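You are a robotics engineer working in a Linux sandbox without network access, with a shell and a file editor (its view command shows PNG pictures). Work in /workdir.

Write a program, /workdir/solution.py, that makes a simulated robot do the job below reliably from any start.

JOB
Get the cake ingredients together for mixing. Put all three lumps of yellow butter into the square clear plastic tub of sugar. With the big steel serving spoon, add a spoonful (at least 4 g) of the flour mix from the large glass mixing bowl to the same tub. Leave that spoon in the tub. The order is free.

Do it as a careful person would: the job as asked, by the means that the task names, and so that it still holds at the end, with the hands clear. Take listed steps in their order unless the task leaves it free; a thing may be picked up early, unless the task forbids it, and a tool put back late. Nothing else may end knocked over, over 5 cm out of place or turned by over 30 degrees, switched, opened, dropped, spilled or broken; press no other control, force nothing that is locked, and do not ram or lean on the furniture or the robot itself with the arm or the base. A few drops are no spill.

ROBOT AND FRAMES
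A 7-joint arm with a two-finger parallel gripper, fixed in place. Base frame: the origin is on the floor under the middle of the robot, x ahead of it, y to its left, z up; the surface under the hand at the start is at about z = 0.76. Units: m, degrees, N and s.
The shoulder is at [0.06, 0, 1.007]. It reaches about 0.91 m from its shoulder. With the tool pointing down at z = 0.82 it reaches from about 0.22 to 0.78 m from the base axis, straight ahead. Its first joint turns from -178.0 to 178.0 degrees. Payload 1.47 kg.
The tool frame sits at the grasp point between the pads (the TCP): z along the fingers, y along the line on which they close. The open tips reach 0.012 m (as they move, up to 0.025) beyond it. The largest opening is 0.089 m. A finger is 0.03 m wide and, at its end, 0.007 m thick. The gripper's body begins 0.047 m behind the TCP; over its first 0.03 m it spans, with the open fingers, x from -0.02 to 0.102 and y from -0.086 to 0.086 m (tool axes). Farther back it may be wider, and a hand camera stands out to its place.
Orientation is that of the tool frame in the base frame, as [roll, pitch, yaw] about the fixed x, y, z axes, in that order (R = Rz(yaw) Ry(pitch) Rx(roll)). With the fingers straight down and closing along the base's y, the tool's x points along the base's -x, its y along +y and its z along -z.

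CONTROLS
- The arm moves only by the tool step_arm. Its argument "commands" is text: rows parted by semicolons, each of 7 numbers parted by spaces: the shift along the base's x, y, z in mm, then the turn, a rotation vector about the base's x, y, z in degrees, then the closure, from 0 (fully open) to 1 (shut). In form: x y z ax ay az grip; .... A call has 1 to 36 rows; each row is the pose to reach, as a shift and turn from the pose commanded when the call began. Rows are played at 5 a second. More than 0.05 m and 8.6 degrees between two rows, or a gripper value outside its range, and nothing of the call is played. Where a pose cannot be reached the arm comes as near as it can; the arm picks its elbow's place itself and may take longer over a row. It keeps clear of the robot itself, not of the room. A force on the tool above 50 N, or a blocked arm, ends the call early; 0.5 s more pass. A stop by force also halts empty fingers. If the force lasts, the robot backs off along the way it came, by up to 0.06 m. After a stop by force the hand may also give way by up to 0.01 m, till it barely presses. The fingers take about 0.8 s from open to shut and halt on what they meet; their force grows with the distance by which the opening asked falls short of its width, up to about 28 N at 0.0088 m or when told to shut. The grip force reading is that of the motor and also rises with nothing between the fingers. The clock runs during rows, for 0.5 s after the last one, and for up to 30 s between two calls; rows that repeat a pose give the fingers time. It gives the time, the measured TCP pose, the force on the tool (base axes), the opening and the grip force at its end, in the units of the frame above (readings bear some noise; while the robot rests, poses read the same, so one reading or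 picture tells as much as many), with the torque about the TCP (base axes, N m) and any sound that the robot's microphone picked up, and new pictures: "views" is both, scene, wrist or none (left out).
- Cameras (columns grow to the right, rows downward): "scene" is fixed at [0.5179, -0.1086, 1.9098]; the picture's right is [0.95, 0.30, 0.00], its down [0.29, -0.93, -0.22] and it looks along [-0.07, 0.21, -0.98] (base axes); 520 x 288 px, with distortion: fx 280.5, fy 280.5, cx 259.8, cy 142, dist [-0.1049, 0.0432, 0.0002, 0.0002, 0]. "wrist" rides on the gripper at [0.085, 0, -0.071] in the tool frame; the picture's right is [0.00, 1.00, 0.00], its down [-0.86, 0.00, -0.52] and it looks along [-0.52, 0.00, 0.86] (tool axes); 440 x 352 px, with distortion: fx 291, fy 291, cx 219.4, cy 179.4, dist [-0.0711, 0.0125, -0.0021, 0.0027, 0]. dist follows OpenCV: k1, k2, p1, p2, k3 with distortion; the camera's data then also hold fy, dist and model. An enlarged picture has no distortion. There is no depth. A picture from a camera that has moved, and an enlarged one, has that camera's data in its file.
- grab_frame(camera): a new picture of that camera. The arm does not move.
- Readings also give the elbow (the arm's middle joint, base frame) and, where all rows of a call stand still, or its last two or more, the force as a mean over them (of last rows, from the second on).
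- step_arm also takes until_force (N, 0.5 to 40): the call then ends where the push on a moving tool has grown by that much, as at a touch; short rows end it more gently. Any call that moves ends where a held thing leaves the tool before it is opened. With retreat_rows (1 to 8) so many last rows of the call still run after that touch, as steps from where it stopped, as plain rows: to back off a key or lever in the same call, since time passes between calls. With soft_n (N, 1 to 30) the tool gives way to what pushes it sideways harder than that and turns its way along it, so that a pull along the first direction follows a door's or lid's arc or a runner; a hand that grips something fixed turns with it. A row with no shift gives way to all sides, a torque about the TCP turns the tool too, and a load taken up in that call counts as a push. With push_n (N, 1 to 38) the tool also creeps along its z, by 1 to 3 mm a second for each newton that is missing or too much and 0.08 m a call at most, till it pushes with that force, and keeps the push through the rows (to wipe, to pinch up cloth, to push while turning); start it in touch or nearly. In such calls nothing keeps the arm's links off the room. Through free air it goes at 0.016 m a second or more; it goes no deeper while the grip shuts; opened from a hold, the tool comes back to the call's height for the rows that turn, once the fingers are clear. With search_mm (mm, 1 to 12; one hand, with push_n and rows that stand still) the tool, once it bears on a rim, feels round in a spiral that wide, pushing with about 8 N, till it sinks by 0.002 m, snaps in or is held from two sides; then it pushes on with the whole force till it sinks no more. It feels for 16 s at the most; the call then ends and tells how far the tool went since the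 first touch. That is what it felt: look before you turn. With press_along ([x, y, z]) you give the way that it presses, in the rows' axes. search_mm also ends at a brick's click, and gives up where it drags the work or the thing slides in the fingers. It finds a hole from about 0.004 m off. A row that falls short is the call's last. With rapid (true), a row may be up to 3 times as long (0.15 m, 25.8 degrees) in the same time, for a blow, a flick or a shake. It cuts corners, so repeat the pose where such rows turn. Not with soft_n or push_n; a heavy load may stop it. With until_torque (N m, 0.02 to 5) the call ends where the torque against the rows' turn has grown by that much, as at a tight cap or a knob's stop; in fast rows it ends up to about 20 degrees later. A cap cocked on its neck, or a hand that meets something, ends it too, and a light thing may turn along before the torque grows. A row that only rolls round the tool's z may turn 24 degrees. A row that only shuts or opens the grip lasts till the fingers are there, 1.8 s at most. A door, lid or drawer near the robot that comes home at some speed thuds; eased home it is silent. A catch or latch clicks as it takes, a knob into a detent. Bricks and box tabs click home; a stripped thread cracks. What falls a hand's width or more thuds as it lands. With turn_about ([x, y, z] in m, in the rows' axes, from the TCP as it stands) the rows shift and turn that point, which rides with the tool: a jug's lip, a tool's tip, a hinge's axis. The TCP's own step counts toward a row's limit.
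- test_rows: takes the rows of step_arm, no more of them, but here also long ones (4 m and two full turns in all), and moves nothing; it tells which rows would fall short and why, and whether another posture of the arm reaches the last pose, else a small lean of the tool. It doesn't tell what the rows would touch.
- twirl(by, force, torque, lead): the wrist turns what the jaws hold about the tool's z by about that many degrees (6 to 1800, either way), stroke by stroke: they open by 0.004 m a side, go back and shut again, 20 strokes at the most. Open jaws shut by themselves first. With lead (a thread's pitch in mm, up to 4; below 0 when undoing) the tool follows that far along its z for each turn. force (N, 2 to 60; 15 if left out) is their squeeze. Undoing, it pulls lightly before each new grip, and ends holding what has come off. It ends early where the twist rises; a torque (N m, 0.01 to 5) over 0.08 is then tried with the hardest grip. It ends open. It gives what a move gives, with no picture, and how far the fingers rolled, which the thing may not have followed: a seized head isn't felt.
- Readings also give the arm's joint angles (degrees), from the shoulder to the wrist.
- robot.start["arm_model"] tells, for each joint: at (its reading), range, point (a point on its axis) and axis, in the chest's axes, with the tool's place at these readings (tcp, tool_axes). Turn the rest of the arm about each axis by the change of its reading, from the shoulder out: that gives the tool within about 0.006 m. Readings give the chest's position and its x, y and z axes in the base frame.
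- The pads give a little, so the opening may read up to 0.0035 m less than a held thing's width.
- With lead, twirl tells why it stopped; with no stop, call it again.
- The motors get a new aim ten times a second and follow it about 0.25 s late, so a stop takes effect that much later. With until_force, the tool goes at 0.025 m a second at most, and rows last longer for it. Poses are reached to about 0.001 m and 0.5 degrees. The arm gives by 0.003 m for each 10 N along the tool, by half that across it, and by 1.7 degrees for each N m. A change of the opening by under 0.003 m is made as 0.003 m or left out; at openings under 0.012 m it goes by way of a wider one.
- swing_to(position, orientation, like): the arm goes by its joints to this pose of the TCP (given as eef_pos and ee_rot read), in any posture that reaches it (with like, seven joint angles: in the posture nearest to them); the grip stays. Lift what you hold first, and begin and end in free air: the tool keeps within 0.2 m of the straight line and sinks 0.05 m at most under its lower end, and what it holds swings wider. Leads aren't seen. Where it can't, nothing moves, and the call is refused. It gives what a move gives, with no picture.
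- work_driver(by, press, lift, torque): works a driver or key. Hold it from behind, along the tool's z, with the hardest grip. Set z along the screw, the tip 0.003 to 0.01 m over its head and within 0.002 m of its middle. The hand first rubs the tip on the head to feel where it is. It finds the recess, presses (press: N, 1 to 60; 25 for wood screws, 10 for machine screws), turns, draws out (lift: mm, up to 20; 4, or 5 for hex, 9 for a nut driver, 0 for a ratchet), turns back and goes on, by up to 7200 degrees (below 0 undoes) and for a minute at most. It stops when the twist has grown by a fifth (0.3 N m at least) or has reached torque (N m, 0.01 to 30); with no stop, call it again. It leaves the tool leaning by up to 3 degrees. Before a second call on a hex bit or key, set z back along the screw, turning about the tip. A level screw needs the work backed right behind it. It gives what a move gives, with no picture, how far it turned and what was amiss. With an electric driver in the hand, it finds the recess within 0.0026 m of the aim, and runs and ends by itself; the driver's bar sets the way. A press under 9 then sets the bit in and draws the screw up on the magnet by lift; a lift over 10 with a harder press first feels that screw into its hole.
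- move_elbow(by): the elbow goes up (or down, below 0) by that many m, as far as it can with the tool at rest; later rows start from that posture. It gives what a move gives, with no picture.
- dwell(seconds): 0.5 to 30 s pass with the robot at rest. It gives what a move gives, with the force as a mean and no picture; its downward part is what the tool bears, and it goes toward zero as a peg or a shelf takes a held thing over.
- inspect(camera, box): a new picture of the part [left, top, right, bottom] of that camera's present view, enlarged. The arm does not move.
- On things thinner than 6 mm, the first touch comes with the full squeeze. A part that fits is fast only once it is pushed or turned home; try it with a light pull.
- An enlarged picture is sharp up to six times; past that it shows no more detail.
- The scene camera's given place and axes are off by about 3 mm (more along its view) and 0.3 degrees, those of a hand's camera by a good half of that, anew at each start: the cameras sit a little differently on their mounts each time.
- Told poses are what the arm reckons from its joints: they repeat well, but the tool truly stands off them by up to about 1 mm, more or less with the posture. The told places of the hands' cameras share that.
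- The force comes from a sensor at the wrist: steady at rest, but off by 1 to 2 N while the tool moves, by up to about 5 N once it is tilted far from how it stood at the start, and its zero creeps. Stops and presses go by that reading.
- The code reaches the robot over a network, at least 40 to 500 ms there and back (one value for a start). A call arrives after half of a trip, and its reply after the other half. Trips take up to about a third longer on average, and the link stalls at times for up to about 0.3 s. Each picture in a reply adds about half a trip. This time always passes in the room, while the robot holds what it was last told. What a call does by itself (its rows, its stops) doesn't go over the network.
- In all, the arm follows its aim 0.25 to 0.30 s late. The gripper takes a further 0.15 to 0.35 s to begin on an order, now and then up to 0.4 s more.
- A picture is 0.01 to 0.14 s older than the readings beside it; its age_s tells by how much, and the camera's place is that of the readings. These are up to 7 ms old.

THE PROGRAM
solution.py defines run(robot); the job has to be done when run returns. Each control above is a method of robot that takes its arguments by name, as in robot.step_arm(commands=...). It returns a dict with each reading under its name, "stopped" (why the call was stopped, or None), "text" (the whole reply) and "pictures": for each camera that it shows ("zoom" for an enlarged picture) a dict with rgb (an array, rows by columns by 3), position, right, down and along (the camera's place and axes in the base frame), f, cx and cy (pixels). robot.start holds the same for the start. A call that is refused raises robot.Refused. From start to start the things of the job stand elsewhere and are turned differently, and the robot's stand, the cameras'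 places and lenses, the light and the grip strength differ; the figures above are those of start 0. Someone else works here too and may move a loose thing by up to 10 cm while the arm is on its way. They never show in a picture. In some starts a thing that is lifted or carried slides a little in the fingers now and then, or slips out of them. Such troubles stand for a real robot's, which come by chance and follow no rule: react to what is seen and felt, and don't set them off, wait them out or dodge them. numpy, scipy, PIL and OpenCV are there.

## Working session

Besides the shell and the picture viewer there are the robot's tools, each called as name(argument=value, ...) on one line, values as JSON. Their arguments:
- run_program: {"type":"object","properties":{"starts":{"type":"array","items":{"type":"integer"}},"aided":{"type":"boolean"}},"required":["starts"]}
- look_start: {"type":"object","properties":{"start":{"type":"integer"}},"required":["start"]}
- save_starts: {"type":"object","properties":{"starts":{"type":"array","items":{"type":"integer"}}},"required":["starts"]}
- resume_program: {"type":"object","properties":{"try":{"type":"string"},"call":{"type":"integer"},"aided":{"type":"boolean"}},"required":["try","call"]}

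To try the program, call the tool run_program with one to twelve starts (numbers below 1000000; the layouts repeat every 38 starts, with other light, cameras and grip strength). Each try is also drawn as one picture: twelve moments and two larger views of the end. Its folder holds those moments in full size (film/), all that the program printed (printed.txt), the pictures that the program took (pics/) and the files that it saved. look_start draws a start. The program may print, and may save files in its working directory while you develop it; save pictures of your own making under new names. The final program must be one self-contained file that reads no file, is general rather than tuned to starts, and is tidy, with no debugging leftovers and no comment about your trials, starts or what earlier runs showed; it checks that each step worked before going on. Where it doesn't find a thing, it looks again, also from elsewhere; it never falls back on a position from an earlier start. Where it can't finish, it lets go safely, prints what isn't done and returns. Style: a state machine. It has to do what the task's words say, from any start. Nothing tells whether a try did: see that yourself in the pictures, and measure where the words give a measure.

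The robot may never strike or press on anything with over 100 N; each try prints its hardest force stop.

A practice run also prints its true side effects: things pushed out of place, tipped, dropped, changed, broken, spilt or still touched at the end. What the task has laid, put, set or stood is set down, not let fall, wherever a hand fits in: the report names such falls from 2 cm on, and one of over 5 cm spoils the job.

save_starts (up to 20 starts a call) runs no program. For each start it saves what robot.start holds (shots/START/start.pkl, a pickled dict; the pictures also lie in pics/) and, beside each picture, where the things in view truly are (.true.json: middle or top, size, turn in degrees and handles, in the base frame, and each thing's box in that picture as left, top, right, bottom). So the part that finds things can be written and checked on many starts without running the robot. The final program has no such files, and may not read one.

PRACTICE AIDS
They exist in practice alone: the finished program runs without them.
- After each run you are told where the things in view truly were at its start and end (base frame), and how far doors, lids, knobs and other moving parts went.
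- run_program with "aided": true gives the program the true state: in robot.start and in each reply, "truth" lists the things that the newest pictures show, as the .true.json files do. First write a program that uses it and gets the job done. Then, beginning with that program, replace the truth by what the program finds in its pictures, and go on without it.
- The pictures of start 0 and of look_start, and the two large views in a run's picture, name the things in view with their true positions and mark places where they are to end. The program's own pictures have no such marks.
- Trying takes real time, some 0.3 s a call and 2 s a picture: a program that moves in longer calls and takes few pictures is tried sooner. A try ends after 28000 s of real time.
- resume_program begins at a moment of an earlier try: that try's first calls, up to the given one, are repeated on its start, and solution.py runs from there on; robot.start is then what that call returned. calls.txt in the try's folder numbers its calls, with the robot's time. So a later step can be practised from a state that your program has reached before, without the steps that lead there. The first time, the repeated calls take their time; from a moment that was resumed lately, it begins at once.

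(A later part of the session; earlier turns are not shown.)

```bash
cd /workdir; cat src/a_base.py src/b_arm.py
```

```text
"""Put three lumps of butter, a spoonful of flour and the serving spoon into the tub of sugar.

The job is a state machine (class Job):

    for each lump:  survey > size_up_lump > grip_lump > carry_lump > release_lump
    then:           survey > size_up_spoon > grip_spoon > scoop > level_spoon > carry_spoon > pour
                    > leave_spoon > check
    when needed:    search, refill, recover, give_up

Lengths are in m and angles in degrees, in the base frame.
"""

import itertools
from dataclasses import dataclass, replace

import cv2
import numpy as np
from scipy import ndimage
from scipy.optimize import least_squares, minimize
from scipy.spatial import KDTree
from scipy.spatial.transform import Rotation

TABLE = 0.76
UP = np.array([0.0, 0.0, 1.0])
HOVER = TABLE + 0.23  # height of the TCP at which a held lump clears the tub and the spoon
TRAVEL = TABLE + 0.29  # and at which it clears the tallest things on the table
FREE_AIR = TABLE + 0.36  # height of the TCP at which the arm may swing into another posture
REACH = 0.98  # nothing farther from the base axis can be picked up
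LUMPS = 3

TUB_RIM = TABLE + 0.142
SUGAR = TABLE + 0.02
BOWL_RIM = TABLE + 0.106
BOWL_RADIUS = 0.107
FLOUR = TABLE + 0.05

OPENING = 0.0888
JAW_ROOM = 0.024  # how much wider than a lump the jaws stand as they go round it
RELEASE_ROOM = 0.011  # how much they open to let go of it
SPOON_GAP = 0.03  # their opening round the spoon's handle
TOUCH, EMPTY, SLACK, FIRM, IDEAL, CRUSHING = 0.45, 0.8, 3.6, 5.2, 8.8, 12.5  # squeezes on butter, in N
BUTTER_STIFFNESS = 1750.0  # N of squeeze for each m by which the jaws are asked to close

BALANCE = 0.016  # station on the spoon's handle at which it is held to carry flour
CARRY = TUB_RIM + 0.055  # height at which the spoon's head is carried
LEVEL = 2.0  # tilt at which the spoon carries flour over the table
SCOOPED = 5.0  # its tilt as it comes out of the flour
SETTLE = 22.0  # tilt at which loose flour drops off over the bowl
STEEP = 24.0  # tilt beyond which the rest is not safe over the table
SPILLING = 40.0  # tilt beyond which too little of it may be left

ARM_RADIUS = 0.06  # of the wrist and the forearm
CAMERA_ON_TOOL = np.array([0.085, 0.0, -0.071])
CAMERA_PITCH = 31.0  # the wrist camera looks this far back from the tool's z
CAMERA_RISE = 1.8  # px by which it shows things higher than its data have them
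WOOD = (0.7, 0.44, 0.29)  # the table's colour in white light


class Trouble(Exception):
    """A step did not work; the job looks again and goes on from what it sees."""


# ---------------------------------------------------------------- geometry


def wrap(angle, period=360.0):
    return (angle + period / 2) % period - period / 2


def toward(heading, rise=0.0):
    """Unit vector(s) with this heading and this angle above the horizontal."""
    heading, rise = np.broadcast_arrays(np.radians(heading), np.radians(rise))
    return np.stack([np.cos(rise) * np.cos(heading), np.cos(rise) * np.sin(heading), np.sin(rise)], -1)


def bearing(vector):
    return float(np.degrees(np.arctan2(vector[1], vector[0])))


def level_gap(a, b):
    return float(np.hypot(a[0] - b[0], a[1] - b[1]))


def at_height(point, z):
    return np.array([point[0], point[1], z])


def normalised(vectors):
    return vectors / np.linalg.norm(vectors, axis=-1, keepdims=True)


def grid(*axes):
    return np.array(list(itertools.product(*axes)), float)


@dataclass
class Pose:
    """A tool pose with level jaws: the camera is on the heading's side, and the fingers lean that way."""

    p: np.ndarray
    heading: float
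    lean: float = 0.0

    @property
    def axes(self):
        x, z = toward(self.heading, self.lean), toward(self.heading, self.lean - 90)
        return np.column_stack([x, np.cross(z, x), z])

    def to_base(self, points):
        return self.p + points @ self.axes.T

    def to_tool(self, points):
        return (points - self.p) @ self.axes

    def shifted(self, shift):
        return replace(self, p=self.p + shift)

    def backed(self, distance):
        return self.shifted(-distance * self.axes[:, 2])

    def is_like(self, other):
        turn = np.hypot(wrap(self.heading - other.heading), self.lean - other.lean)
        return bool(level_gap(self.p, other.p) < 0.015 and turn < 20)

    @classmethod
    def of(cls, position, axes):
        heading = wrap(bearing(axes[:, 1]) + 90)
        return cls(position, heading, float(np.degrees(np.arctan2(axes[:, 2] @ toward(heading), -axes[2, 2]))))

    @classmethod
    def holding(cls, on_tool, place, heading, lean):
        """The pose that brings a point which rides on the tool to this place."""
        return cls(place - cls(np.zeros(3), heading, lean).to_base(on_tool), heading, lean)

    @classmethod
    def viewing(cls, target, distance, heading, lean):
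        """The pose from which the wrist camera has the target in the middle of its picture."""
        camera = target - distance * toward(heading, lean - CAMERA_PITCH - 90)
        return cls.holding(CAMERA_ON_TOOL, camera, heading, lean)


def finger_reach(gap):
    """How far the fingertips stand out beyond the TCP."""
    return 0.026 - 0.0135 * (gap / OPENING) ** 3


def finger_points(gap):
    """Points on the fingers and their linkage, in tool axes."""
    half, tip = gap / 2, finger_reach(gap)
    knuckle = np.array([0.055 + 0.35 * gap, -0.037 - 3.4 * gap**2])
    link = np.vstack([np.linspace([half + 0.016, tip - 0.04], knuckle, 8), np.linspace(knuckle, [0.052, -0.08], 4)])
    side = np.vstack([
        grid((-0.016, 0, 0.016), [half + 0.007], tip - np.linspace(0, 0.037, 5)),
        grid((-0.009, 0.009), [half + 0.013], tip - np.linspace(0.008, 0.04, 4)),
        [(x, y, z) for x in (-0.007, 0.007) for y, z in link],
    ])
    return np.vstack([side, side * [1, -1, 1]])


def hand_points(gap):
    """Points on the whole hand: fingers, body, connector box and camera."""
    return np.vstack([
        finger_points(gap),
        grid((-0.021, 0.021), np.linspace(-0.052, 0.052, 11), [-0.045]),
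        grid((-0.027, 0.027), np.linspace(-0.052, 0.052, 5), [-0.075]),
        grid((-0.038, 0.038), (-0.045, 0, 0.045), (-0.12, -0.16)),
        grid((-0.057, -0.035), (-0.022, 0, 0.022), (-0.078, -0.118)),
        grid((0.05, 0.074), (-0.015, 0, 0.015), [-0.074]),
        grid([0.1], (-0.015, 0, 0.015), [-0.06]),
        grid([0.114], (-0.015, 0, 0.015), [-0.085]),
    ])


def wrist_points():
    """Where the middle of the wrist may be: it stands off the tool's z, on whichever side the arm chooses."""
    return 0.076 * toward(np.arange(0, 360, 30)) + [0, 0, -0.247]


# ---------------------------------------------------------------- the things


@dataclass
class Lump:
    """A lump of butter as a rounded block (a superellipsoid) that stands on the table."""

    centre: np.ndarray
    yaw: float = 0.0
    half: tuple = (0.021, 0.021, 0.024)

    POWER = 2.8

    @property
    def axes(self):
        return np.column_stack([toward(self.yaw), toward(self.yaw + 90), UP])

    def extent(self, directions):
        """How far it reaches from its centre along each direction."""
        dual = self.POWER / (self.POWER - 1)
        return (np.abs(directions @ self.axes * self.half) ** dual).sum(-1) ** (1 / dual)

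    def slant(self, direction):
        """Angle between a direction and the line through the two points that flat jaws touch along it."""
        local = direction @ self.axes * self.half
        touch = self.axes @ (self.half * np.sign(local) * np.abs(local) ** (1 / (self.POWER - 1)))
        return float(np.degrees(np.arccos(min(normalised(touch) @ direction, 1.0))))

    def surface(self):
        rays = toward(*grid(range(0, 360, 30), range(-90, 91, 30)).T)
        rays /= ((np.abs(rays) ** self.POWER).sum(-1) ** (1 / self.POWER))[:, None]
        return self.centre + (rays * self.half) @ self.axes.T


@dataclass
class Tub:
    """The tapered tub with rounded corners; its centre is given at the height of the rim."""

    centre: np.ndarray
    yaw: float

    @staticmethod
    def outline(yaw, half):
        """Points round a square with the rim's rounded corners, from its middle."""
        angles = np.radians(np.arange(2.5, 360, 5))
        power = 4.75
        radii = half / (np.abs(np.cos(angles)) ** power + np.abs(np.sin(angles)) ** power) ** (1 / power)
        return radii[:, None] * toward(yaw + np.degrees(angles))

    def outside_wall(self, points):
        """Level distance from the inner face of the wall, below zero within the tub."""
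        local = np.abs((points - self.centre) @ np.column_stack([toward(self.yaw), toward(self.yaw + 90)]))
        half = np.interp(points[..., 2], (SUGAR, TUB_RIM), (0.047, 0.055))
        corner = np.interp(points[..., 2], (SUGAR, TUB_RIM), (0.018, 0.024))
        beyond = local - (half - corner)[..., None]
        return np.linalg.norm(np.maximum(beyond, 0), axis=-1) + np.minimum(beyond.max(-1), 0) - corner

    def clearance(self, points):
        level = np.abs(self.outside_wall(points) - 0.0045) - 0.0045
        above = points[..., 2] - TUB_RIM
        return np.where(above > 0, np.hypot(np.maximum(level, 0), above), np.maximum(level, above))

    def corners(self):
        return [wrap(self.yaw + 45 + 90 * k) for k in range(4)]

    def corner_near(self, heading):
        return heading + wrap(self.yaw + 45 - heading, 90)

    def spot(self, heading, distance, z):
        return at_height(self.centre + distance * toward(heading), z)


@dataclass
class Spoon:
    """The serving spoon; heading and tilt are those of the way from its head to the end of its handle."""

    centre: np.ndarray
    heading: float
    tilt: float

    TIP, HEAD, END = -0.1225, -0.087, 0.1225
    STATIONS = (-0.1225, -0.087, -0.045, -0.02, 0.002, 0.024, 0.044, 0.064, 0.084, 0.102, 0.114, 0.1225)
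    HALF_WIDTH = (0.006, 0.02, 0.0028, 0.0028, 0.0033, 0.004, 0.005, 0.0062, 0.0075, 0.0082, 0.0074, 0.003)
    ARCH = (0.001, -0.001, 0.003, 0.0058, 0.0065, 0.0058, 0.0035, 0.0005, -0.0022, -0.004, -0.0042, -0.0042)

    @property
    def axes(self):
        along, up = toward(self.heading, self.tilt), toward(self.heading, self.tilt + 90)
        return np.column_stack([along, np.cross(up, along), up])

    @classmethod
    def resting(cls, middle, radius, floor, heading, offset, station):
        """In a vessel: its tip is at the height of the floor, and this station is on the rim round the middle,
        with the handle so far to the left of it."""
        rim = middle + 0.003 * UP + offset * toward(heading + 90) + np.sqrt(radius**2 - offset**2) * toward(heading)
        length, _, arch = cls.local(station) - cls.local(cls.TIP)
        tilt = np.degrees(np.arcsin(min((rim[2] - floor) / length, 1.0)) - np.arctan2(arch, length))
        return cls(rim - cls(np.zeros(3), heading, tilt).point(station), heading, tilt)

    @classmethod
    def half_width(cls, station):
        return np.interp(station, cls.STATIONS, cls.HALF_WIDTH)

    @classmethod
    def local(cls, station, across=0.0):
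        station, across = np.broadcast_arrays(station, across)
        return np.stack([station, across, np.interp(station, cls.STATIONS, cls.ARCH)], -1)

    def point(self, station, across=0.0):
        return self.centre + self.local(station, across) @ self.axes.T


@dataclass
class SpoonHold:
    """How the spoon sits in the fingers: by how much it is steeper than the tool leans, and where it is held.

    The handle tapers, so it is held by the front edges of the pads, and there it swivels when it slides.
    """

    pitch: float
    station: float = BALANCE

    PIVOT = np.array([0.018, 0.0, 0.006])

    def spoon(self, pose):
        spoon = Spoon(np.zeros(3), pose.heading, pose.lean + self.pitch)
        return replace(spoon, centre=pose.to_base(self.PIVOT) - spoon.point(self.station))

    def pose(self, station, place, heading, tilt):
        """The tool pose that brings a station of the spoon to this place, with this heading and tilt."""
        pose = Pose(np.zeros(3), heading, tilt - self.pitch)
        return pose.shifted(place - self.spoon(pose).point(station))

    def steepest(self, poses):
        """The greatest tilt that the spoon has in these poses."""
        return max(pose.lean for pose in poses) + self.pitch

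    def outline(self):
        """Points on the spoon, in tool axes."""
        pose, stations = Pose(np.zeros(3), 0.0), np.arange(Spoon.TIP, Spoon.END, 0.005)
        points = self.spoon(pose).point(stations, np.outer([-1, 0, 1], Spoon.half_width(stations)))
        return pose.to_tool(points.reshape(-1, 3))


def bowl_clearance(bowl, points):
    level = np.linalg.norm((points - bowl)[..., :2], axis=-1) - BOWL_RADIUS
    return np.hypot(np.maximum(level, 0), np.maximum(points[..., 2] - BOWL_RIM, 0))


def glass_clearance(bowl, points):
    """Distance from the bowl's wall, within it or without."""
    wall = np.interp(points[..., 2], (FLOUR, BOWL_RIM), (BOWL_RADIUS - 0.017, BOWL_RADIUS - 0.004))
    level = np.abs(np.linalg.norm((points - bowl)[..., :2], axis=-1) - wall) - 0.004
    return np.hypot(np.maximum(level, 0), np.maximum(points[..., 2] - BOWL_RIM, 0))


# ---------------------------------------------------------------- the arm


class Kinematics:
    """The arm's model, used to tell which poses are in comfortable reach."""

    STRETCHED = 34.0  # least angle of the elbow that leaves some reach in hand

    def __init__(self, start):
        model, chest = start["arm_model"], np.array(start["chest axes"])
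        self.points = np.array(start["chest position"]) + np.array(model["point"]) @ chest
        self.axes = normalised(np.array(model["axis"]) @ chest)
        self.at = np.array(model["at"])
        self.tcp = np.array(start["eef_pos"])
        self.tool = Rotation.from_euler("xyz", start["ee_rot"], degrees=True).as_matrix()
        self.low, self.high = (np.array(model["range"]) + [12, -12]).T
        self.low[3] = self.STRETCHED
        self.shoulder = self.points[0]

    def azimuth(self, point):
        return bearing(point - self.shoulder)

    def forward(self, angles):
        """The TCP, the tool's axes, and the point and the axis of each joint."""
        turn, shift, points, axes = np.eye(3), np.zeros(3), [], []
        steps = Rotation.from_rotvec(self.axes * np.radians(angles - self.at)[:, None]).as_matrix()
        for point, axis, step in zip(self.points, self.axes, steps):
            points.append(turn @ point + shift)
            axes.append(turn @ axis)
            shift, turn = shift + turn @ (point - step @ point), turn @ step
        return turn @ self.tcp + shift, turn @ self.tool, np.array(points), np.array(axes)

    def solve(self, pose):
        """Joint angles for the pose with the elbow up, or None."""
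        azimuth, goal = self.azimuth(pose.p), pose.axes
        angles = np.clip([azimuth, 25, 0, 90, 0, 60, wrap(azimuth - pose.heading)], self.low, self.high)
        for _ in range(40):
            tcp, tool, points, axes = self.forward(angles)
            error = np.r_[pose.p - tcp, 0.2 * Rotation.from_matrix(goal @ tool.T).as_rotvec()]
            if np.linalg.norm(error) < 0.001:
                return angles
            jacobian = np.hstack([np.cross(axes, tcp - points), 0.2 * axes]).T
            free = np.array([1, 1, 0.1, 1, 1, 1, 1.0])
            step = free * (jacobian.T @ np.linalg.solve(jacobian * free @ jacobian.T + 2e-4 * np.eye(6), error))
            step = np.degrees(step)
            angles = np.clip(angles + step * min(1.0, 25 / np.abs(step).max()), self.low, self.high)
        return None

    def reaches(self, *poses):
        return all(self.solve(pose) is not None for pose in poses)

    def forearm(self, pose):
        """Points from the elbow to the wrist, for a pose that is in reach."""
        points = self.forward(self.solve(pose))[2]
        return np.linspace(points[3], points[5], 20)

    def raised(self, pose, z):
        """The pose at this height or above, drawn in toward the shoulder as far as the reach demands."""
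        high = replace(pose, p=at_height(pose.p, max(z, pose.p[2])))
        for inward in np.arange(0, 0.2, 0.015):
            drawn = high.shifted(-inward * toward(self.azimuth(pose.p)))
            if self.reaches(drawn):
                return drawn
        return high

    def ascent(self, pose, z):
        """Poses that lead from this one up to the height, as straight as the reach allows."""
        return [self.raised(pose, one) for one in (*np.arange(pose.p[2] + 0.05, z - 0.01, 0.05), z)]

    def hidden(self, angles, eye, targets):
        """Which of the targets the arm hides from an eye."""
        tcp, tool, points, _ = self.forward(angles)
        chain = [points[0] - 0.27 * UP, points[0], points[2], points[3], points[5], points[6], tcp - 0.06 * tool[:, 2]]
        radii = (0.075, 0.09, 0.075, 0.085, 0.06, 0.052)
        balls = np.vstack([np.linspace(a, b, 10) for a, b in zip(chain, chain[1:])]) - eye
        rays = normalised(targets - eye)
        off_ray = (balls**2).sum(-1) - (rays @ balls.T) ** 2
        return (off_ray < np.repeat(radii, 10) ** 2).any(-1)


def closure(gap):
    return min(max(1 - gap / OPENING, 0.0), 1.0)


class Arm:
    """Moves the tool along smooth paths and keeps the newest readings."""

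    ROW_TIME = 0.2
    MOST_ROWS = 36
    LEAST_STEP = 0.0032  # of the jaws

    def __init__(self, robot):
        self.robot = robot
        self.model = Kinematics(robot.start)
        self.asked = OPENING
        self.reading = robot.start
        self.aim = self.measured()

    def measured(self):
        turn = Rotation.from_euler("xyz", self.reading["ee_rot"], degrees=True)
        return np.array(self.reading["eef_pos"], float), turn.as_matrix()

    @property
    def pose(self):
        return Pose.of(*self.aim)

    @property
    def angles(self):
        return np.array(self.reading["joint angles"])

    @property
    def gap(self):
        return self.reading["finger_gap"]

    @property
    def squeeze(self):
        return self.reading["grasp_force"]

    @property
    def leant(self):
        """Whether a link of the arm touched something in the last move."""
        return "leant on" in self.reading["text"]

    @property
    def flipped(self):
        """Whether the wrist has turned over, to the side where it cannot bend far enough to point the tool down."""
        return abs(self.angles[4]) > 90 and self.angles[5] < 0

    def look(self, camera):
        picture = self.robot.grab_frame(camera=camera)["pictures"][camera]
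        return View({**picture, "cy": picture["cy"] - CAMERA_RISE} if camera == "wrist" else picture)

    def look_past_fingers(self):
        """A wrist picture without the fingers: its middle is taken with open jaws, and its sides with shut ones."""
        parts = []
        for gap in sorted((OPENING, 0.0), key=lambda one: abs(one - self.asked)):
            self.set_gap(gap)
            view = self.look("wrist")
            aside = np.abs(np.arange(view.size[0]) - view.matrix[0, 2])[:, None] / view.f
            parts.append(view.rgb * (aside < 0.37 if gap else aside > 0.32))
        view.rgb = np.maximum(*parts)
        return view

    def enlarge(self, camera, view, target, radius):
        """An enlarged picture of what lies within the radius of the target, or None if it is out of view."""
        half = radius * view.f / np.linalg.norm(target - view.eye)
        middle = view.project(target)
        if not view.contains(middle):
            return None
        box = np.clip([middle - half, middle + half], 0, view.size).round().astype(int).ravel().tolist()
        return View(self.robot.inspect(camera=camera, box=box)["pictures"]["zoom"])

    def play(self, rows, **options):
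        """Run rows of (position, axes); returns whether the last one was reached."""
        position, axes = self.aim
        steps = [(*(1000 * (p - position)), *Rotation.from_matrix(r @ axes.T).as_rotvec(degrees=True)) for p, r in rows]
        text = "; ".join(" ".join(f"{value:.3f}" for value in (*step, closure(self.asked))) for step in steps)
        self.reading = self.robot.step_arm(commands=text, **options)
        position, axes = self.measured()
        miss = np.linalg.norm(position - rows[-1][0])
        twist = np.degrees(Rotation.from_matrix(axes @ rows[-1][1].T).magnitude())
        arrived = not self.reading["stopped"] and miss < 0.004 and twist < 2
        self.aim = rows[-1] if arrived else (position, axes)
        if "left the tool" in (self.reading["stopped"] or ""):
            raise Trouble("the held thing slipped")
        return arrived

    def rows_along(self, poses, speed, turn_rate):
        """Rows that follow straight legs between the poses, starting and ending gently."""
        knots = np.array([[*pose.p, pose.heading, pose.lean] for pose in [self.pose, *poses]])
        knots[:, 3] = np.unwrap(knots[:, 3], period=360)
        legs = np.diff(knots, axis=0)
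        spans = np.maximum(np.linalg.norm(legs[:, :3], axis=1) / speed, np.hypot(legs[:, 3], legs[:, 4]) / turn_rate)
        clock = np.r_[0, np.cumsum(spans + 1e-6)]
        count = int(np.ceil(clock[-1] / self.ROW_TIME)) + 2
        pace = np.minimum(np.minimum(np.arange(1, count + 1), np.arange(count, 0, -1)), 3)
        times = clock[-1] * np.cumsum(pace) / pace.sum()
        values = np.column_stack([np.interp(times, clock, column) for column in knots.T])
        return [(row[:3], Pose(row[:3], *row[3:]).axes) for row in values]

    def play_all(self, rows, **options):
        return all(self.play(rows[first:first + self.MOST_ROWS], **options)
                   for first in range(0, len(rows), self.MOST_ROWS))

    def move(self, *poses, speed=0.2, turn_rate=38.0):
        rows = self.rows_along(poses, speed, turn_rate)
        if not self.play_all(rows + rows[-1:]):
            raise Trouble(f"the arm did not reach its pose ({self.reading['stopped'] or 'it fell short'})")

    def feel(self, *poses, force):
        """Move slowly through the poses; returns False if a touch ended the move first."""
        return self.play_all(self.rows_along(poses, 0.04, 20.0), until_force=force)

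    def travel(self, pose, height=TRAVEL):
        """Go up, round the shoulder to above the pose, and down to it; the wrist turns the way that it has room."""
        if self.flipped:
            self.move(*self.model.ascent(self.pose, FREE_AIR))
            self.restore_posture()
        up, down = self.model.ascent(self.pose, height), self.model.ascent(pose, height)[::-1]
        polar = []
        for end, turned in ((up[-1], -self.angles[6]), (down[0], 0.0)):
            azimuth = self.model.azimuth(end.p)
            polar.append([azimuth, level_gap(end.p, self.model.shoulder), end.p[2],
                          turned + wrap(end.heading - azimuth - turned), end.lean])
        arc = [Pose(at_height(self.model.shoulder + radius * toward(azimuth), z), azimuth + turn, lean)
               for azimuth, radius, z, turn, lean in np.linspace(*polar, 9)[1:-1]]
        self.move(*up, *(self.model.raised(one, TABLE) for one in arc), *down, pose)

    def rise(self, height):
        """Go straight up by this much, or by as much of it as is in reach."""
        for pose in (self.pose.shifted(share * height * UP) for share in (1, 0.6, 0.3)):
            if self.model.reaches(pose):
                return self.move(pose, speed=0.08)

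    def restore_posture(self):
        """In free air, swing back an elbow that has drifted aside or a flipped wrist; the tool ends where it was."""
        angles = self.model.solve(self.pose)
        if (abs(self.angles[2]) > 20 or self.flipped) and angles is not None:
            turn = Rotation.from_matrix(self.aim[1]).as_euler("xyz", degrees=True)
            self.reading = self.robot.swing_to(
                position=self.aim[0].tolist(), orientation=turn.tolist(), like=angles.tolist())
            self.aim = self.measured()

    def rest(self, seconds):
        self.reading = self.robot.dwell(seconds=seconds)

    def ask_gap(self, gap):
        """Have the jaws go to this opening along with the next move."""
        self.asked = float(np.clip(gap, 0, OPENING))

    def set_gap(self, *gaps):
        """Take the jaws to these openings, one after the other, with the arm at rest."""
        self.ask_gap(gaps[-1])
        self.reading = self.robot.step_arm(commands="; ".join(f"0 0 0 0 0 0 {closure(gap):.4f}" for gap in gaps))
        if self.reading["stopped"]:
            self.aim = self.measured()

    def close_gently(self, width):
        """Close on a soft thing that is no wider than this, until the jaws hold it firmly without crushing it.

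        The jaws make no small step, and they hunt between a light touch and a firm hold. So each new opening is
        reached in one stride from where they stand clear: finely spaced ones up to the touch, then the hold.
        """
        self.set_gap(width)
        clear = width + self.LEAST_STEP
        for _ in range(90):
            if FIRM <= self.squeeze <= CRUSHING:
                return
            if self.asked < 0.022:
                break
            if self.squeeze < TOUCH:
                clear, gap = self.asked + self.LEAST_STEP, self.asked - 0.0005
            else:
                gap = self.asked - (IDEAL - self.squeeze) / BUTTER_STIFFNESS
            self.set_gap(clear, gap)
            if self.reading["stopped"]:
                self.set_gap(gap)
        raise Trouble("the fingers found nothing to hold")
```

```bash
cd /workdir; cat src/c_view.py src/d_find.py
```

```text
# ---------------------------------------------------------------- seeing


class View:
    """A picture together with its camera."""

    def __init__(self, picture):
        self.rgb = picture["rgb"].astype(np.float32) / 255
        self.size = np.array(self.rgb.shape[1::-1])
        self.eye = np.array(picture["position"], float)
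        self.axes = np.column_stack([picture["right"], picture["down"], picture["along"]])
        self.f = picture["f"]
        self.matrix = np.array([[self.f, 0, picture["cx"]], [0, picture.get("fy", self.f), picture["cy"]], [0, 0, 1]])
        self.dist = np.array(picture.get("dist", np.zeros(5)), float)

    def project(self, points):
        local = (points - self.eye) @ self.axes
        depth = np.maximum(local[..., 2], 1e-3)
        x, y = np.clip(local[..., 0] / depth, -1.5, 1.5), np.clip(local[..., 1] / depth, -1.5, 1.5)
        k1, k2, p1, p2, k3 = self.dist
        r2 = x * x + y * y
        gain = 1 + r2 * (k1 + r2 * (k2 + r2 * k3))
        bent = np.stack([x * gain + 2 * p1 * x * y + p2 * (r2 + 2 * x * x),
                         y * gain + 2 * p2 * x * y + p1 * (r2 + 2 * y * y)], -1)
        return bent * np.diag(self.matrix)[:2] + self.matrix[:2, 2]

    def rays(self, pixels):
        flat = cv2.undistortPoints(np.reshape(pixels, (-1, 1, 2)).astype(float), self.matrix, self.dist)[:, 0]
        return normalised(np.column_stack([flat, np.ones(len(flat))]) @ self.axes.T)

    def at_level(self, pixel, z):
        ray = self.rays(pixel)[0]
        return self.eye + ray * (z - self.eye[2]) / min(ray[2], -1e-3)

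    def contains(self, pixels, border=0):
        return ((pixels >= border) & (pixels <= self.size - 1 - border)).all(-1)

    def sample(self, image, points, outside=0.0):
        """Values of a one-channel image, of this picture's size, where it shows the points."""
        pixels = self.project(points)
        flat = pixels.reshape(-1, 2).T[::-1]
        return ndimage.map_coordinates(image, flat, np.float32, order=1, cval=outside).reshape(pixels.shape[:-1])

    def cover(self, *bodies):
        """A mask of what these bodies, each given as points, take up in the picture."""
        mask = np.zeros(self.rgb.shape[:2], np.float32)
        for points in bodies:
            cv2.fillConvexPoly(mask, cv2.convexHull(self.project(points).astype(np.int32)), 1.0)
        return mask

    def smooth(self, sigma=0.8):
        return cv2.GaussianBlur(self.rgb, (0, 0), sigma)


class Plan:
    """A square, level map round a centre, on to which pictures are laid."""

    def __init__(self, centre, radius, step):
        self.step = step
        ticks = np.arange(-round(radius / step), round(radius / step) + 1) * step
        x, y = np.meshgrid(ticks, ticks)
        self.points = at_height(centre, 0) + np.stack([x, y, np.zeros_like(x)], -1)

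    def lay(self, view, image, z):
        pixels = view.project(self.points + z * UP).astype(np.float32)
        return cv2.remap(image.astype(np.float32), pixels, None, cv2.INTER_LINEAR)

    def mean_over(self, image, offsets):
        """For each place, the mean of the map at these offsets from it."""
        cells = np.round(offsets[:, :2] / self.step).astype(int)
        half = np.abs(cells).max()
        kernel = np.zeros((2 * half + 1, 2 * half + 1), np.float32)
        np.add.at(kernel, (cells[:, 1] + half, cells[:, 0] + half), 1 / len(cells))
        return cv2.filter2D(image.astype(np.float32), -1, kernel, borderType=cv2.BORDER_CONSTANT)

    def peaks(self, score, spacing, least):
        """Row and column of the local maxima within reach, the highest first."""
        top = (score == ndimage.maximum_filter(score, int(2 * spacing / self.step))) & (score > least)
        top &= np.linalg.norm(self.points, axis=-1) < REACH
        return sorted(map(tuple, np.argwhere(top)), key=lambda cell: -score[cell])


def disc(radius):
    return cv2.getStructuringElement(cv2.MORPH_ELLIPSE, (2 * int(round(radius)) + 1,) * 2)


def rings(*radii):
    return np.vstack([radius * toward(np.arange(0, 360, 6)) for radius in radii])


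def ramp(values, low, high):
    return np.clip((values - low) / (high - low), 0, 1).astype(np.float32)


def edges(rgb):
    """For each colour, by what share it changes from one pixel to the next."""
    logs = np.log(rgb + 0.1)
    return np.hypot(cv2.Sobel(logs, -1, 1, 0), cv2.Sobel(logs, -1, 0, 1)) / 8


def climb(score, first, steps):
    """The values near the first ones that give the highest score, and that score."""
    simplex = np.vstack([np.zeros(len(first)), np.eye(len(first))])
    fit = minimize(lambda x: -score(first + x * steps), simplex[0], method="Nelder-Mead",
                   options={"initial_simplex": simplex, "xatol": 0.05, "fatol": 0.002})
    return first + fit.x * steps, -fit.fun


def hue(rgb):
    """From 0 for red to 1 for yellow; neither shade nor sheen changes it."""
    red, green, blue = np.moveaxis(rgb, -1, 0)
    return (green - blue) / np.maximum(red - blue, 0.02)


def wood_mask(rgb):
    red, blue, tone = rgb[..., 0], rgb[..., 2], hue(rgb)
    return (red - blue > 0.13 * red + 0.02) & (tone > 0.1) & (tone < 0.62) & (red > 0.2)


def wood_median(rgb, values, usual):
    """The median of some values over the wood in a picture, which tells the picture's colour cast."""
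    wood = wood_mask(rgb) & (rgb[..., 0] < 0.98)
    return np.median(values[wood]) if wood.mean() > 0.02 else usual


def cooled(rgb):
    """The picture without a warm cast, as far as both its wood and its brightest things show one."""
    wood = np.array([wood_median(rgb, rgb[..., channel], usual) for channel, usual in enumerate(WOOD)]) / WOOD
    white = np.percentile(rgb, 99, axis=(0, 1)) + 0.01
    return rgb * np.maximum(np.minimum(wood[0] / wood, (white[0] / white) ** 2), 1)


def yellowness(rgb):
    """How much yellower than the wood a pixel is: about 0.12 for butter, also where it is overexposed."""
    red, green, blue = np.moveaxis(rgb, -1, 0)
    table = wood_median(rgb, hue(rgb), 0.36)
    pale = ((red > 0.92 * green) & (red > blue)) * ramp(blue / (green + 0.01), 0.3, 0.45)
    blown = ramp(np.minimum(red, green), 0.93, 0.98) * ramp(green - blue, 0.0, 0.04)
    return np.maximum(pale * (green - blue - table * (red - blue)) / (red + 0.1), 0.13 * blown).astype(np.float32)


def glare(rgb):
    """Near 1 where a pixel is so bright that it has no colour left but the picture's cast."""
    return ramp(rgb.min(-1), 0.66, 0.82)


def butter_mask(rgb):
    return (yellowness(rgb) > 0.05) | (glare(rgb) > 0.5)


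def greyness(rgb):
    """Near 1 for flour, sugar and steel; near 0 for wood and for dark or coloured things."""
    spread = (rgb.max(-1) - rgb.min(-1)) / (rgb.max(-1) + 0.02)
    return ramp(spread, 0.45, 0.25) * ramp(rgb.max(-1), 0.2, 0.3)


def likely_places(view, hidden):
    """Places in the scene picture that look like lumps, like the tub and like the bowl, the likeliest first."""
    plan = Plan(np.zeros(2), REACH + 0.1, 0.005)

    def ranked(score, z, spacing, least):
        places = [at_height(plan.points[cell], z) for cell in plan.peaks(score, spacing, least)]
        return [place for place in places if not hidden(place)]

    rgb = plan.lay(view, view.rgb, TABLE + 0.026)
    yellow, around = np.maximum(yellowness(rgb), 0.08 * glare(rgb)), rings(0.04, 0.048)
    wood = wood_mask(rgb) & (yellow < 0.06)
    wood_around = plan.mean_over(wood, around)
    core = cv2.blur(cv2.erode(rgb[..., 1], disc(1)), (3, 3))
    brighter = core * wood_around / (plan.mean_over(rgb[..., 1] * wood, around) + 0.01)
    lump = cv2.GaussianBlur(yellow, (0, 0), 1.4) - np.maximum(plan.mean_over(yellow, around), 0)
    lump *= ramp(wood_around, 0.2, 0.8) * ramp(brighter, 1.0, 1.5)

    neutral = cooled(view.rgb)
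    rgb = plan.lay(view, neutral, TABLE + 0.07)
    cool = ramp(rgb[..., 2] / (rgb[..., 0] + 0.02), 0.3, 0.9) * ramp(rgb[..., 2] / (rgb[..., 0] + 0.02), 1.4, 1.2)
    around = rings(0.1, 0.11)
    tub = plan.mean_over(cool, rings(0.015, 0.03, 0.045)) - plan.mean_over(cool, around)
    tub *= plan.mean_over(wood_mask(rgb), around) * plan.mean_over(greyness(rgb), rings(0.015, 0.03, 0.045))

    rgb = plan.lay(view, neutral, FLOUR)
    flour = greyness(rgb) * (rgb[..., 0] > 0.93 * rgb.max(-1))
    bowl = plan.mean_over(flour, rings(0.02, 0.04, 0.06, 0.075)) ** 2 - plan.mean_over(flour, rings(0.125, 0.14))
    return ranked(lump, TABLE + 0.024, 0.022, 0.03), ranked(tub, TUB_RIM, 0.07, 0.03), ranked(bowl, FLOUR, 0.1, 0.3)


def find_tub(view, near, radius, screens=()):
    """The tub within the radius of a place, found by the outer edge of its pale rim; None if it is not there.

    The screens are bodies that hide a part of the picture.
    """
    lip, half = TUB_RIM - 0.005, 0.0642
    hidden = cv2.dilate(view.cover(*screens), disc(3))
    rgb = view.smooth()
    blue = np.log(rgb[..., 2] + 0.1)
    coolness = np.log(rgb[..., 2] + 0.1) - np.log(rgb[..., 0] + 0.1)
    coolness += max(-0.72 - wood_median(rgb, coolness, -0.8), 0)

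    def share(values, band=0.0015):
        middle = np.array([values[0], values[1], values[3]])
        on, out = (middle + Tub.outline(values[2], half + side * band) for side in (-1, 1))
        brighter = np.tanh((view.sample(blue, on, np.nan) - view.sample(blue, out, np.nan)) / 0.3)
        pale = ramp(np.abs(view.sample(coolness, on) - 0.03), 0.45, 0.25)
        seen = 1 - view.sample(hidden, on)
        return np.mean(np.nan_to_num(brighter * pale) * seen) / max(seen.mean(), 0.55) - ((values[3] - lip) / 0.03) ** 2

    plan = Plan(near, radius + 0.09, 0.002)
    laid, yaws = plan.lay(view, np.clip(blue, -1.2, 0) + np.clip(coolness, -0.6, 0.1), lip), np.arange(0, 90, 6)
    scores = np.array([plan.mean_over(laid, Tub.outline(yaw, half - 0.003))
                       - plan.mean_over(laid, Tub.outline(yaw, half + 0.003)) for yaw in yaws])
    within = np.linalg.norm((plan.points - near)[..., :2], axis=-1) < radius
    starts = [np.array([*plan.points[cell][:2], yaws[scores[(..., *cell)].argmax()], lip])
              for cell in plan.peaks(scores.max(0) * within, 0.008, 0.0)[:15]]
    if not starts:
        return None
    steps = np.array([0.002, 0.002, 3, 0.003])
    rough, _ = climb(lambda values: share(values, 0.003), max(starts, key=lambda values: share(values, 0.003)), steps)
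    values, score = climb(share, rough, steps / 2)
    return Tub(at_height(values, TUB_RIM), wrap(values[2], 90)) if score > 0.42 else None


def is_hollow(view, tub):
    """Whether the rim is paler than what lies within it, as that of a solid thing of this shape is not."""
    blue = np.log(view.smooth()[..., 2] + 0.1)
    rim, within = (view.sample(blue, tub.centre - 0.005 * UP + Tub.outline(tub.yaw, half), np.nan)
                   for half in (0.0627, 0.046))
    return np.nan_to_num(np.tanh((rim - within) / 0.3)).mean() > 0.15


def find_lumps(view):
    """Sightings of everything on the table with a lump's colour, size, shape and smooth face."""
    rgb, z = view.smooth(0.7), TABLE + 0.024
    coloured, rough = glare(rgb) < 1, edges(rgb)[..., 1]
    yellow = coloured & (yellowness(rgb) > 0.075)
    bright = rgb[..., 1] / wood_median(rgb, rgb[..., 1], 0.35)
    mask = ndimage.binary_fill_holes(ndimage.binary_opening(butter_mask(rgb), disc(1)))
    depth = ndimage.distance_transform_edt(mask)
    labels, _ = ndimage.label(mask)
    found = []
    for label, box in enumerate(ndimage.find_objects(labels), 1):
        blob = labels[box] == label
        corner = np.array([box[1].start, box[0].start])
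        place = view.at_level(corner + np.array(blob.shape[::-1]) / 2, z)
        scale = view.f / ((place - view.eye) @ view.axes[:, 2])
        thickest = depth[box][blob].max()
        if not 0.011 < thickest / scale < 0.04:
            continue
        cores, count = ndimage.label(blob & (depth[box] > 0.7 * thickest))
        owner = cores[tuple(ndimage.distance_transform_edt(cores == 0, return_indices=True)[1])]
        for core in range(1, count + 1):
            part = np.pad(blob & (owner == core), 1).astype(np.uint8)
            part = cv2.morphologyEx(part, cv2.MORPH_OPEN, disc(0.4 * thickest))[1:-1, 1:-1] > 0
            pixels = np.argwhere(part)[:, ::-1] + corner
            if not 0.0007 < len(pixels) / scale**2 < 0.0042:
                continue
            if yellow[box][part].sum() < 0.3 * max(coloured[box][part].sum(), 0.3 * len(pixels)):
                continue
            face = part & (depth[box] > 0.004 * scale)
            if rough[box][face].mean() * scale > 46 or np.median(bright[box][face]) < 0.85:
                continue
            outline = cv2.convexHull(pixels.astype(np.int32))[:, 0]
            if len(pixels) > 0.85 * cv2.contourArea(outline):
                found.append(Sighting(view, outline, view.at_level(pixels.mean(0), z)))
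    return found


@dataclass
class Sighting:
    """A lump's outline in one picture."""

    view: View
    outline: np.ndarray
    centre: np.ndarray

    def planes(self):
        """Outward normals of planes through the camera that touch the outline."""
        rays = self.view.rays(self.outline)
        middle = normalised(rays.mean(0))
        first = normalised(np.cross(middle, self.view.axes[:, 1]))
        sideways = toward(np.arange(0, 360, 12))[:, :2] @ np.array([first, np.cross(middle, first)])
        spread = (rays / (rays @ middle)[:, None]) @ sideways.T
        whole = self.view.contains(self.outline[spread.argmax(0)], border=2)
        return normalised(sideways - np.outer(spread.max(0) + 0.5 / self.view.f, middle))[whole]

    def lump(self):
        """The rounded block on the table that touches these planes; it is taken to be about as tall as long."""
        normals = self.planes()

        def block(values):
            height = 1.08 * max(values[3:])
            return Lump(at_height(values, TABLE + height), 1000 * values[2], (*values[3:], height))

        def misses(values):
            guess = block(values)
            gaps = normals @ (guess.centre - self.view.eye) + guess.extent(normals)
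            return 1000 * np.r_[gaps, 0.2 * (values[3:] - 0.021)]

        fits = [least_squares(misses, [*self.centre[:2], yaw / 1000, 0.023, 0.019], loss="soft_l1", x_scale=0.001)
                for yaw in (0, 45, 90, 135)]
        return block(min(fits, key=lambda fit: fit.cost).x)


def find_bowl(view, near, radius):
    """The likeliest middle of the glass bowl's rim within the radius of a place, and how well it fits."""
    rgb = view.smooth()
    blue = np.log(rgb[..., 2] + 0.1)

    def share(values, band):
        on, out = (values + rings(BOWL_RADIUS + side * band) for side in (-1, 1))
        step = view.sample(blue, on, np.nan) - view.sample(blue, out, np.nan)
        return np.mean(np.nan_to_num(np.tanh(step / 0.15))) - ((values[2] - BOWL_RIM) / 0.03) ** 2

    plan = Plan(near, radius + 0.12, 0.002)
    laid = plan.lay(view, np.clip(blue, -1.2, 0), BOWL_RIM)
    scores = plan.mean_over(laid, rings(BOWL_RADIUS - 0.003)) - plan.mean_over(laid, rings(BOWL_RADIUS + 0.003))
    within = np.linalg.norm((plan.points - near)[..., :2], axis=-1) < radius
    starts = [at_height(plan.points[cell], BOWL_RIM) for cell in plan.peaks(scores * within, 0.006, 0.0)[:15]]
    rough = max(starts + [at_height(near, BOWL_RIM)], key=lambda values: share(values, 0.003))
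    values, score = climb(lambda values: share(values, 0.002), rough, np.full(3, 0.002))
    return at_height(values, BOWL_RIM), score


class Handle:
    """Tells how well the outline of the spoon's handle fits a picture.

    Steel may be paler or darker than its background. So within the outline the colour is to differ in any way from
    the colour farther out, and just outside the outline it is not.
    """

    def __init__(self, view):
        self.view = view
        self.colours = np.log(view.smooth(0.6) + 0.1)
        stations = np.arange(-0.035, 0.111, 0.005)
        sides = Spoon.local(stations, np.outer([-1, 1], Spoon.half_width(stations))).reshape(-1, 3)
        round_end = toward(np.arange(-50, 51, 5))
        edge = np.vstack([sides, Spoon.local(Spoon.END - 0.008) + 0.008 * round_end])
        outward = np.vstack([np.sign(sides) * [0, 1, 0], round_end])
        self.probes = edge + np.multiply.outer((-0.0025, -0.0008, 0.0012, 0.0035), outward)

    def match(self, spoon, shifts=np.zeros(3)):
        """One value for each shift of the spoon."""
        pixels = self.view.project(shifts[..., None, None, :] + spoon.centre + self.probes @ spoon.axes.T)
        colours = cv2.remap(self.colours, np.float32(pixels).reshape(-1, *pixels.shape[-2:]), None, cv2.INTER_LINEAR,
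                            borderValue=(np.nan,) * 3).reshape(*pixels.shape[:-1], 3)
        unlike = np.tanh(np.linalg.norm(colours[..., :-1, :, :] - colours[..., -1:, :, :], axis=-1) / 0.28)
        return np.nan_to_num(unlike[..., :-1, :].mean(-2) - unlike[..., -1, :]).mean(-1)


def find_spoon(views, bowl):
    """The likeliest spoon that has its head in the flour and its handle on the bowl's rim, and how well it fits.

    The first picture shows the whole bowl. It takes more of them, from other places, to tell how steep the spoon is.
    """
    handles, radius = [Handle(view) for view in views], BOWL_RADIUS - 0.006

    def resting(values):
        on_rim, heading, station, floor, lift = values
        return Spoon.resting(bowl + lift * UP, radius, floor, heading, radius * toward(on_rim - heading)[1], station)

    def fit(values):
        spoon = resting(values)
        unusual = np.array([(values[2] - 0.06) / 0.4, (values[3] - SUGAR) / 0.15, values[4] / 0.015])
        return np.mean([handle.match(spoon) for handle in handles]) - unusual @ unusual

    lines, offsets = [], np.arange(-0.06, 0.061, 0.0015)
    for heading, station in grid(range(0, 360, 2), (0.07, 0.04, 0.0)):
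        spoon = resting((heading, heading, station, SUGAR, 0))
        scores = handles[0].match(spoon, np.outer(offsets, toward(heading + 90)))
        lines.append((scores.max(), heading + np.degrees(np.arcsin(offsets[scores.argmax()] / radius)), heading))
    starts = [max(grid([on_rim], [heading], np.arange(-0.036, 0.1, 0.004), TABLE + np.arange(0.006, 0.05, 0.01), [0]),
                  key=fit) for _, on_rim, heading in sorted(lines)[-8:]]
    steps = np.array([1.0, 2.0, 0.004, 0.005, 0.002])
    values, _ = max((climb(fit, start, steps) for start in starts), key=lambda climbed: climbed[1])
    values, score = climb(fit, values, steps)
    return resting(values), score


def find_load(view, pose, hold, least=0.52):
    """How the spoon, which may have slid from this hold, sits in the fingers; None if it carries no flour.

    Between the fingers the head mirrors the shaded foot of a heap, as a dark band that has the bright neck on one
    side and the pale heap on the other.
    """
    shade = np.log(view.smooth(0.7).max(-1) + 0.05)
    across = np.arange(-0.004, 0.0041, 0.001)[:, None, None] + np.array([[-0.002], [0], [0.002]])

    def darkening(guess):
        neck, band, heap = (
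            view.sample(shade, guess.spoon(pose).point(np.arange(*stations, 0.002), across), np.nan).mean((1, 2))
            for stations in ((-0.046, -0.028), (-0.056, -0.05), (-0.08, -0.072)))
        return np.where(heap - band > 0.2, neck - band, 0).max()

    best = max(map(SpoonHold, np.arange(hold.pitch - 9, 38, 0.5)), key=darkening)
    return best if darkening(best) > least else None


def shows_handle(view, tub, heading):
    """Whether a strip as wide as the handle, and unlike what lies on both sides, stands out of the tub this way."""
    stations = np.arange(0.06, 0.116, 0.004)
    half = Spoon.half_width(stations)
    across = np.vstack([np.outer([-0.7, 0, 0.7], half), half + 0.003, -half - 0.003])
    guesses = grid(heading + np.arange(-24, 25, 6), np.arange(-0.03, 0.031, 0.002), (0.01, 0.03, 0.05))
    spoons = [Spoon.resting(tub.centre, 0.064, SUGAR + 0.01, *guess) for guess in guesses]
    points = np.array([spoon.point(stations, across) for spoon in spoons])
    channels = np.log(view.smooth(0.7) + 0.1).transpose(2, 0, 1)
    colours = np.stack([view.sample(channel, points, np.nan) for channel in channels], -1)
    from_sides = np.linalg.norm(colours[:, :3, None] - colours[:, None, 3:], axis=-1).mean(1).min(1)
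    between_sides = np.linalg.norm(colours[:, 3] - colours[:, 4], axis=-1)
    return np.nan_to_num(np.tanh((from_sides - 0.5 * between_sides) / 0.25)).mean(-1).max() > 0.6


def shows_lump_gone(view, lump):
    """Whether the picture shows anything but butter or deep shade where the lump should be, upright or on its side."""
    rgb = view.smooth()
    shade = rgb[..., 0] < 0.8 * wood_median(rgb, rgb[..., 0], WOOD[0])
    core = at_height(lump.centre, TABLE + 0.018) + [0.5, 0.5, 0.3] * (lump.surface() - lump.centre)
    return view.sample((butter_mask(rgb) | shade).astype(np.float32), core, 1.0).mean() < 0.7


def butter_in(view, tub):
    """Places on the tub's floor that the picture shows covered with butter, one for each 0.25 square cm."""
    places = tub.spot(0, 0, SUGAR + 0.028) + grid(*[np.arange(-0.07, 0.071, 0.005)] * 2, [0])
    places = places[tub.outside_wall(places) < 0.004]
    return places[view.sample(yellowness(view.smooth(1.5)), places) > 0.06]


def clutter(view, but_for=None):
    """Where the picture shows anything but smooth wood and the one given lump, with a margin."""
    rgb = view.smooth()
    taken = (~wood_mask(rgb) | (edges(rgb).max(-1) > 0.07) | (yellowness(rgb) > 0.06)).astype(np.uint8)
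    margin = 0.005 * view.f / (view.eye[2] - TABLE)
    if but_for is not None:
        outline = cv2.convexHull(view.project(but_for.surface()).astype(np.int32))
        cv2.fillConvexPoly(taken, outline, 0)
        cv2.polylines(taken, [outline], True, 0, int(2 * margin) + 4)
    return cv2.dilate(cv2.morphologyEx(taken, cv2.MORPH_CLOSE, disc(2 * margin)), disc(margin)).astype(np.float32)


def raised_points(view, shade, others):
    """Points on what stands above the table: each pixel is put at the height where the other pictures match it."""
    pixels = np.dstack(np.meshgrid(*(np.arange(0, size, 2) for size in view.size)))
    rays = view.rays(pixels).reshape(*pixels.shape[:2], 3)
    rays /= np.maximum(-rays[..., 2:], 0.1)
    heights, costs = np.arange(0, 0.268, 0.005), []
    for height in heights:
        places = view.eye + rays * (view.eye[2] - TABLE - height)
        seen = [cv2.remap(image, other.project(places).astype(np.float32), None, cv2.INTER_LINEAR,
                          borderValue=(np.nan,) * 3) for other, image in others]
        unlike = np.minimum(np.abs(seen - shade[::2, ::2]).mean(-1), 0.3)
        total, weight = (cv2.GaussianBlur(np.float32(part).mean(0), (0, 0), 2.0)
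                         for part in (np.nan_to_num(unlike), np.isfinite(unlike)))
        costs.append(np.where(weight > 0.8, total / (weight + 1e-6), np.nan))
    best = heights[np.nan_to_num(costs, nan=1.0).argmin(0)]
    lower = np.where(heights[:, None, None] < 0.6 * best, costs, 1.0).min(0)
    sure = ndimage.binary_opening((best > 0.03) & (best < 0.258) & (lower > 1.3 * np.fmin.reduce(costs) + 0.008))
    return (view.eye + rays * (view.eye[2] - TABLE - best[..., None]))[sure]


def find_relief(views, lump):
    """From pictures taken side by side, points within what stands round a lump, from above its top to the table."""
    shades = [(view, np.log(view.smooth(1.0) + 0.15)) for view in views]
    clouds = [raised_points(*one, [other for other in shades if other is not one]) for one in shades]
    tops = np.vstack([cloud[KDTree(np.vstack(clouds[:k] + clouds[k + 1:])).query(cloud)[0] < 0.006]
                      for k, cloud in enumerate(clouds)])
    tops = tops[np.min([view.sample(clutter(view, lump), tops, 1.0) for view in views], axis=0) > 0.5]
    columns = tops + np.linspace(-1, 0.1, 40)[:, None, None] * np.outer(tops[:, 2] - TABLE, UP)
    return 0.004 * np.unique(np.round(columns.reshape(-1, 3) / 0.004), axis=0)
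```

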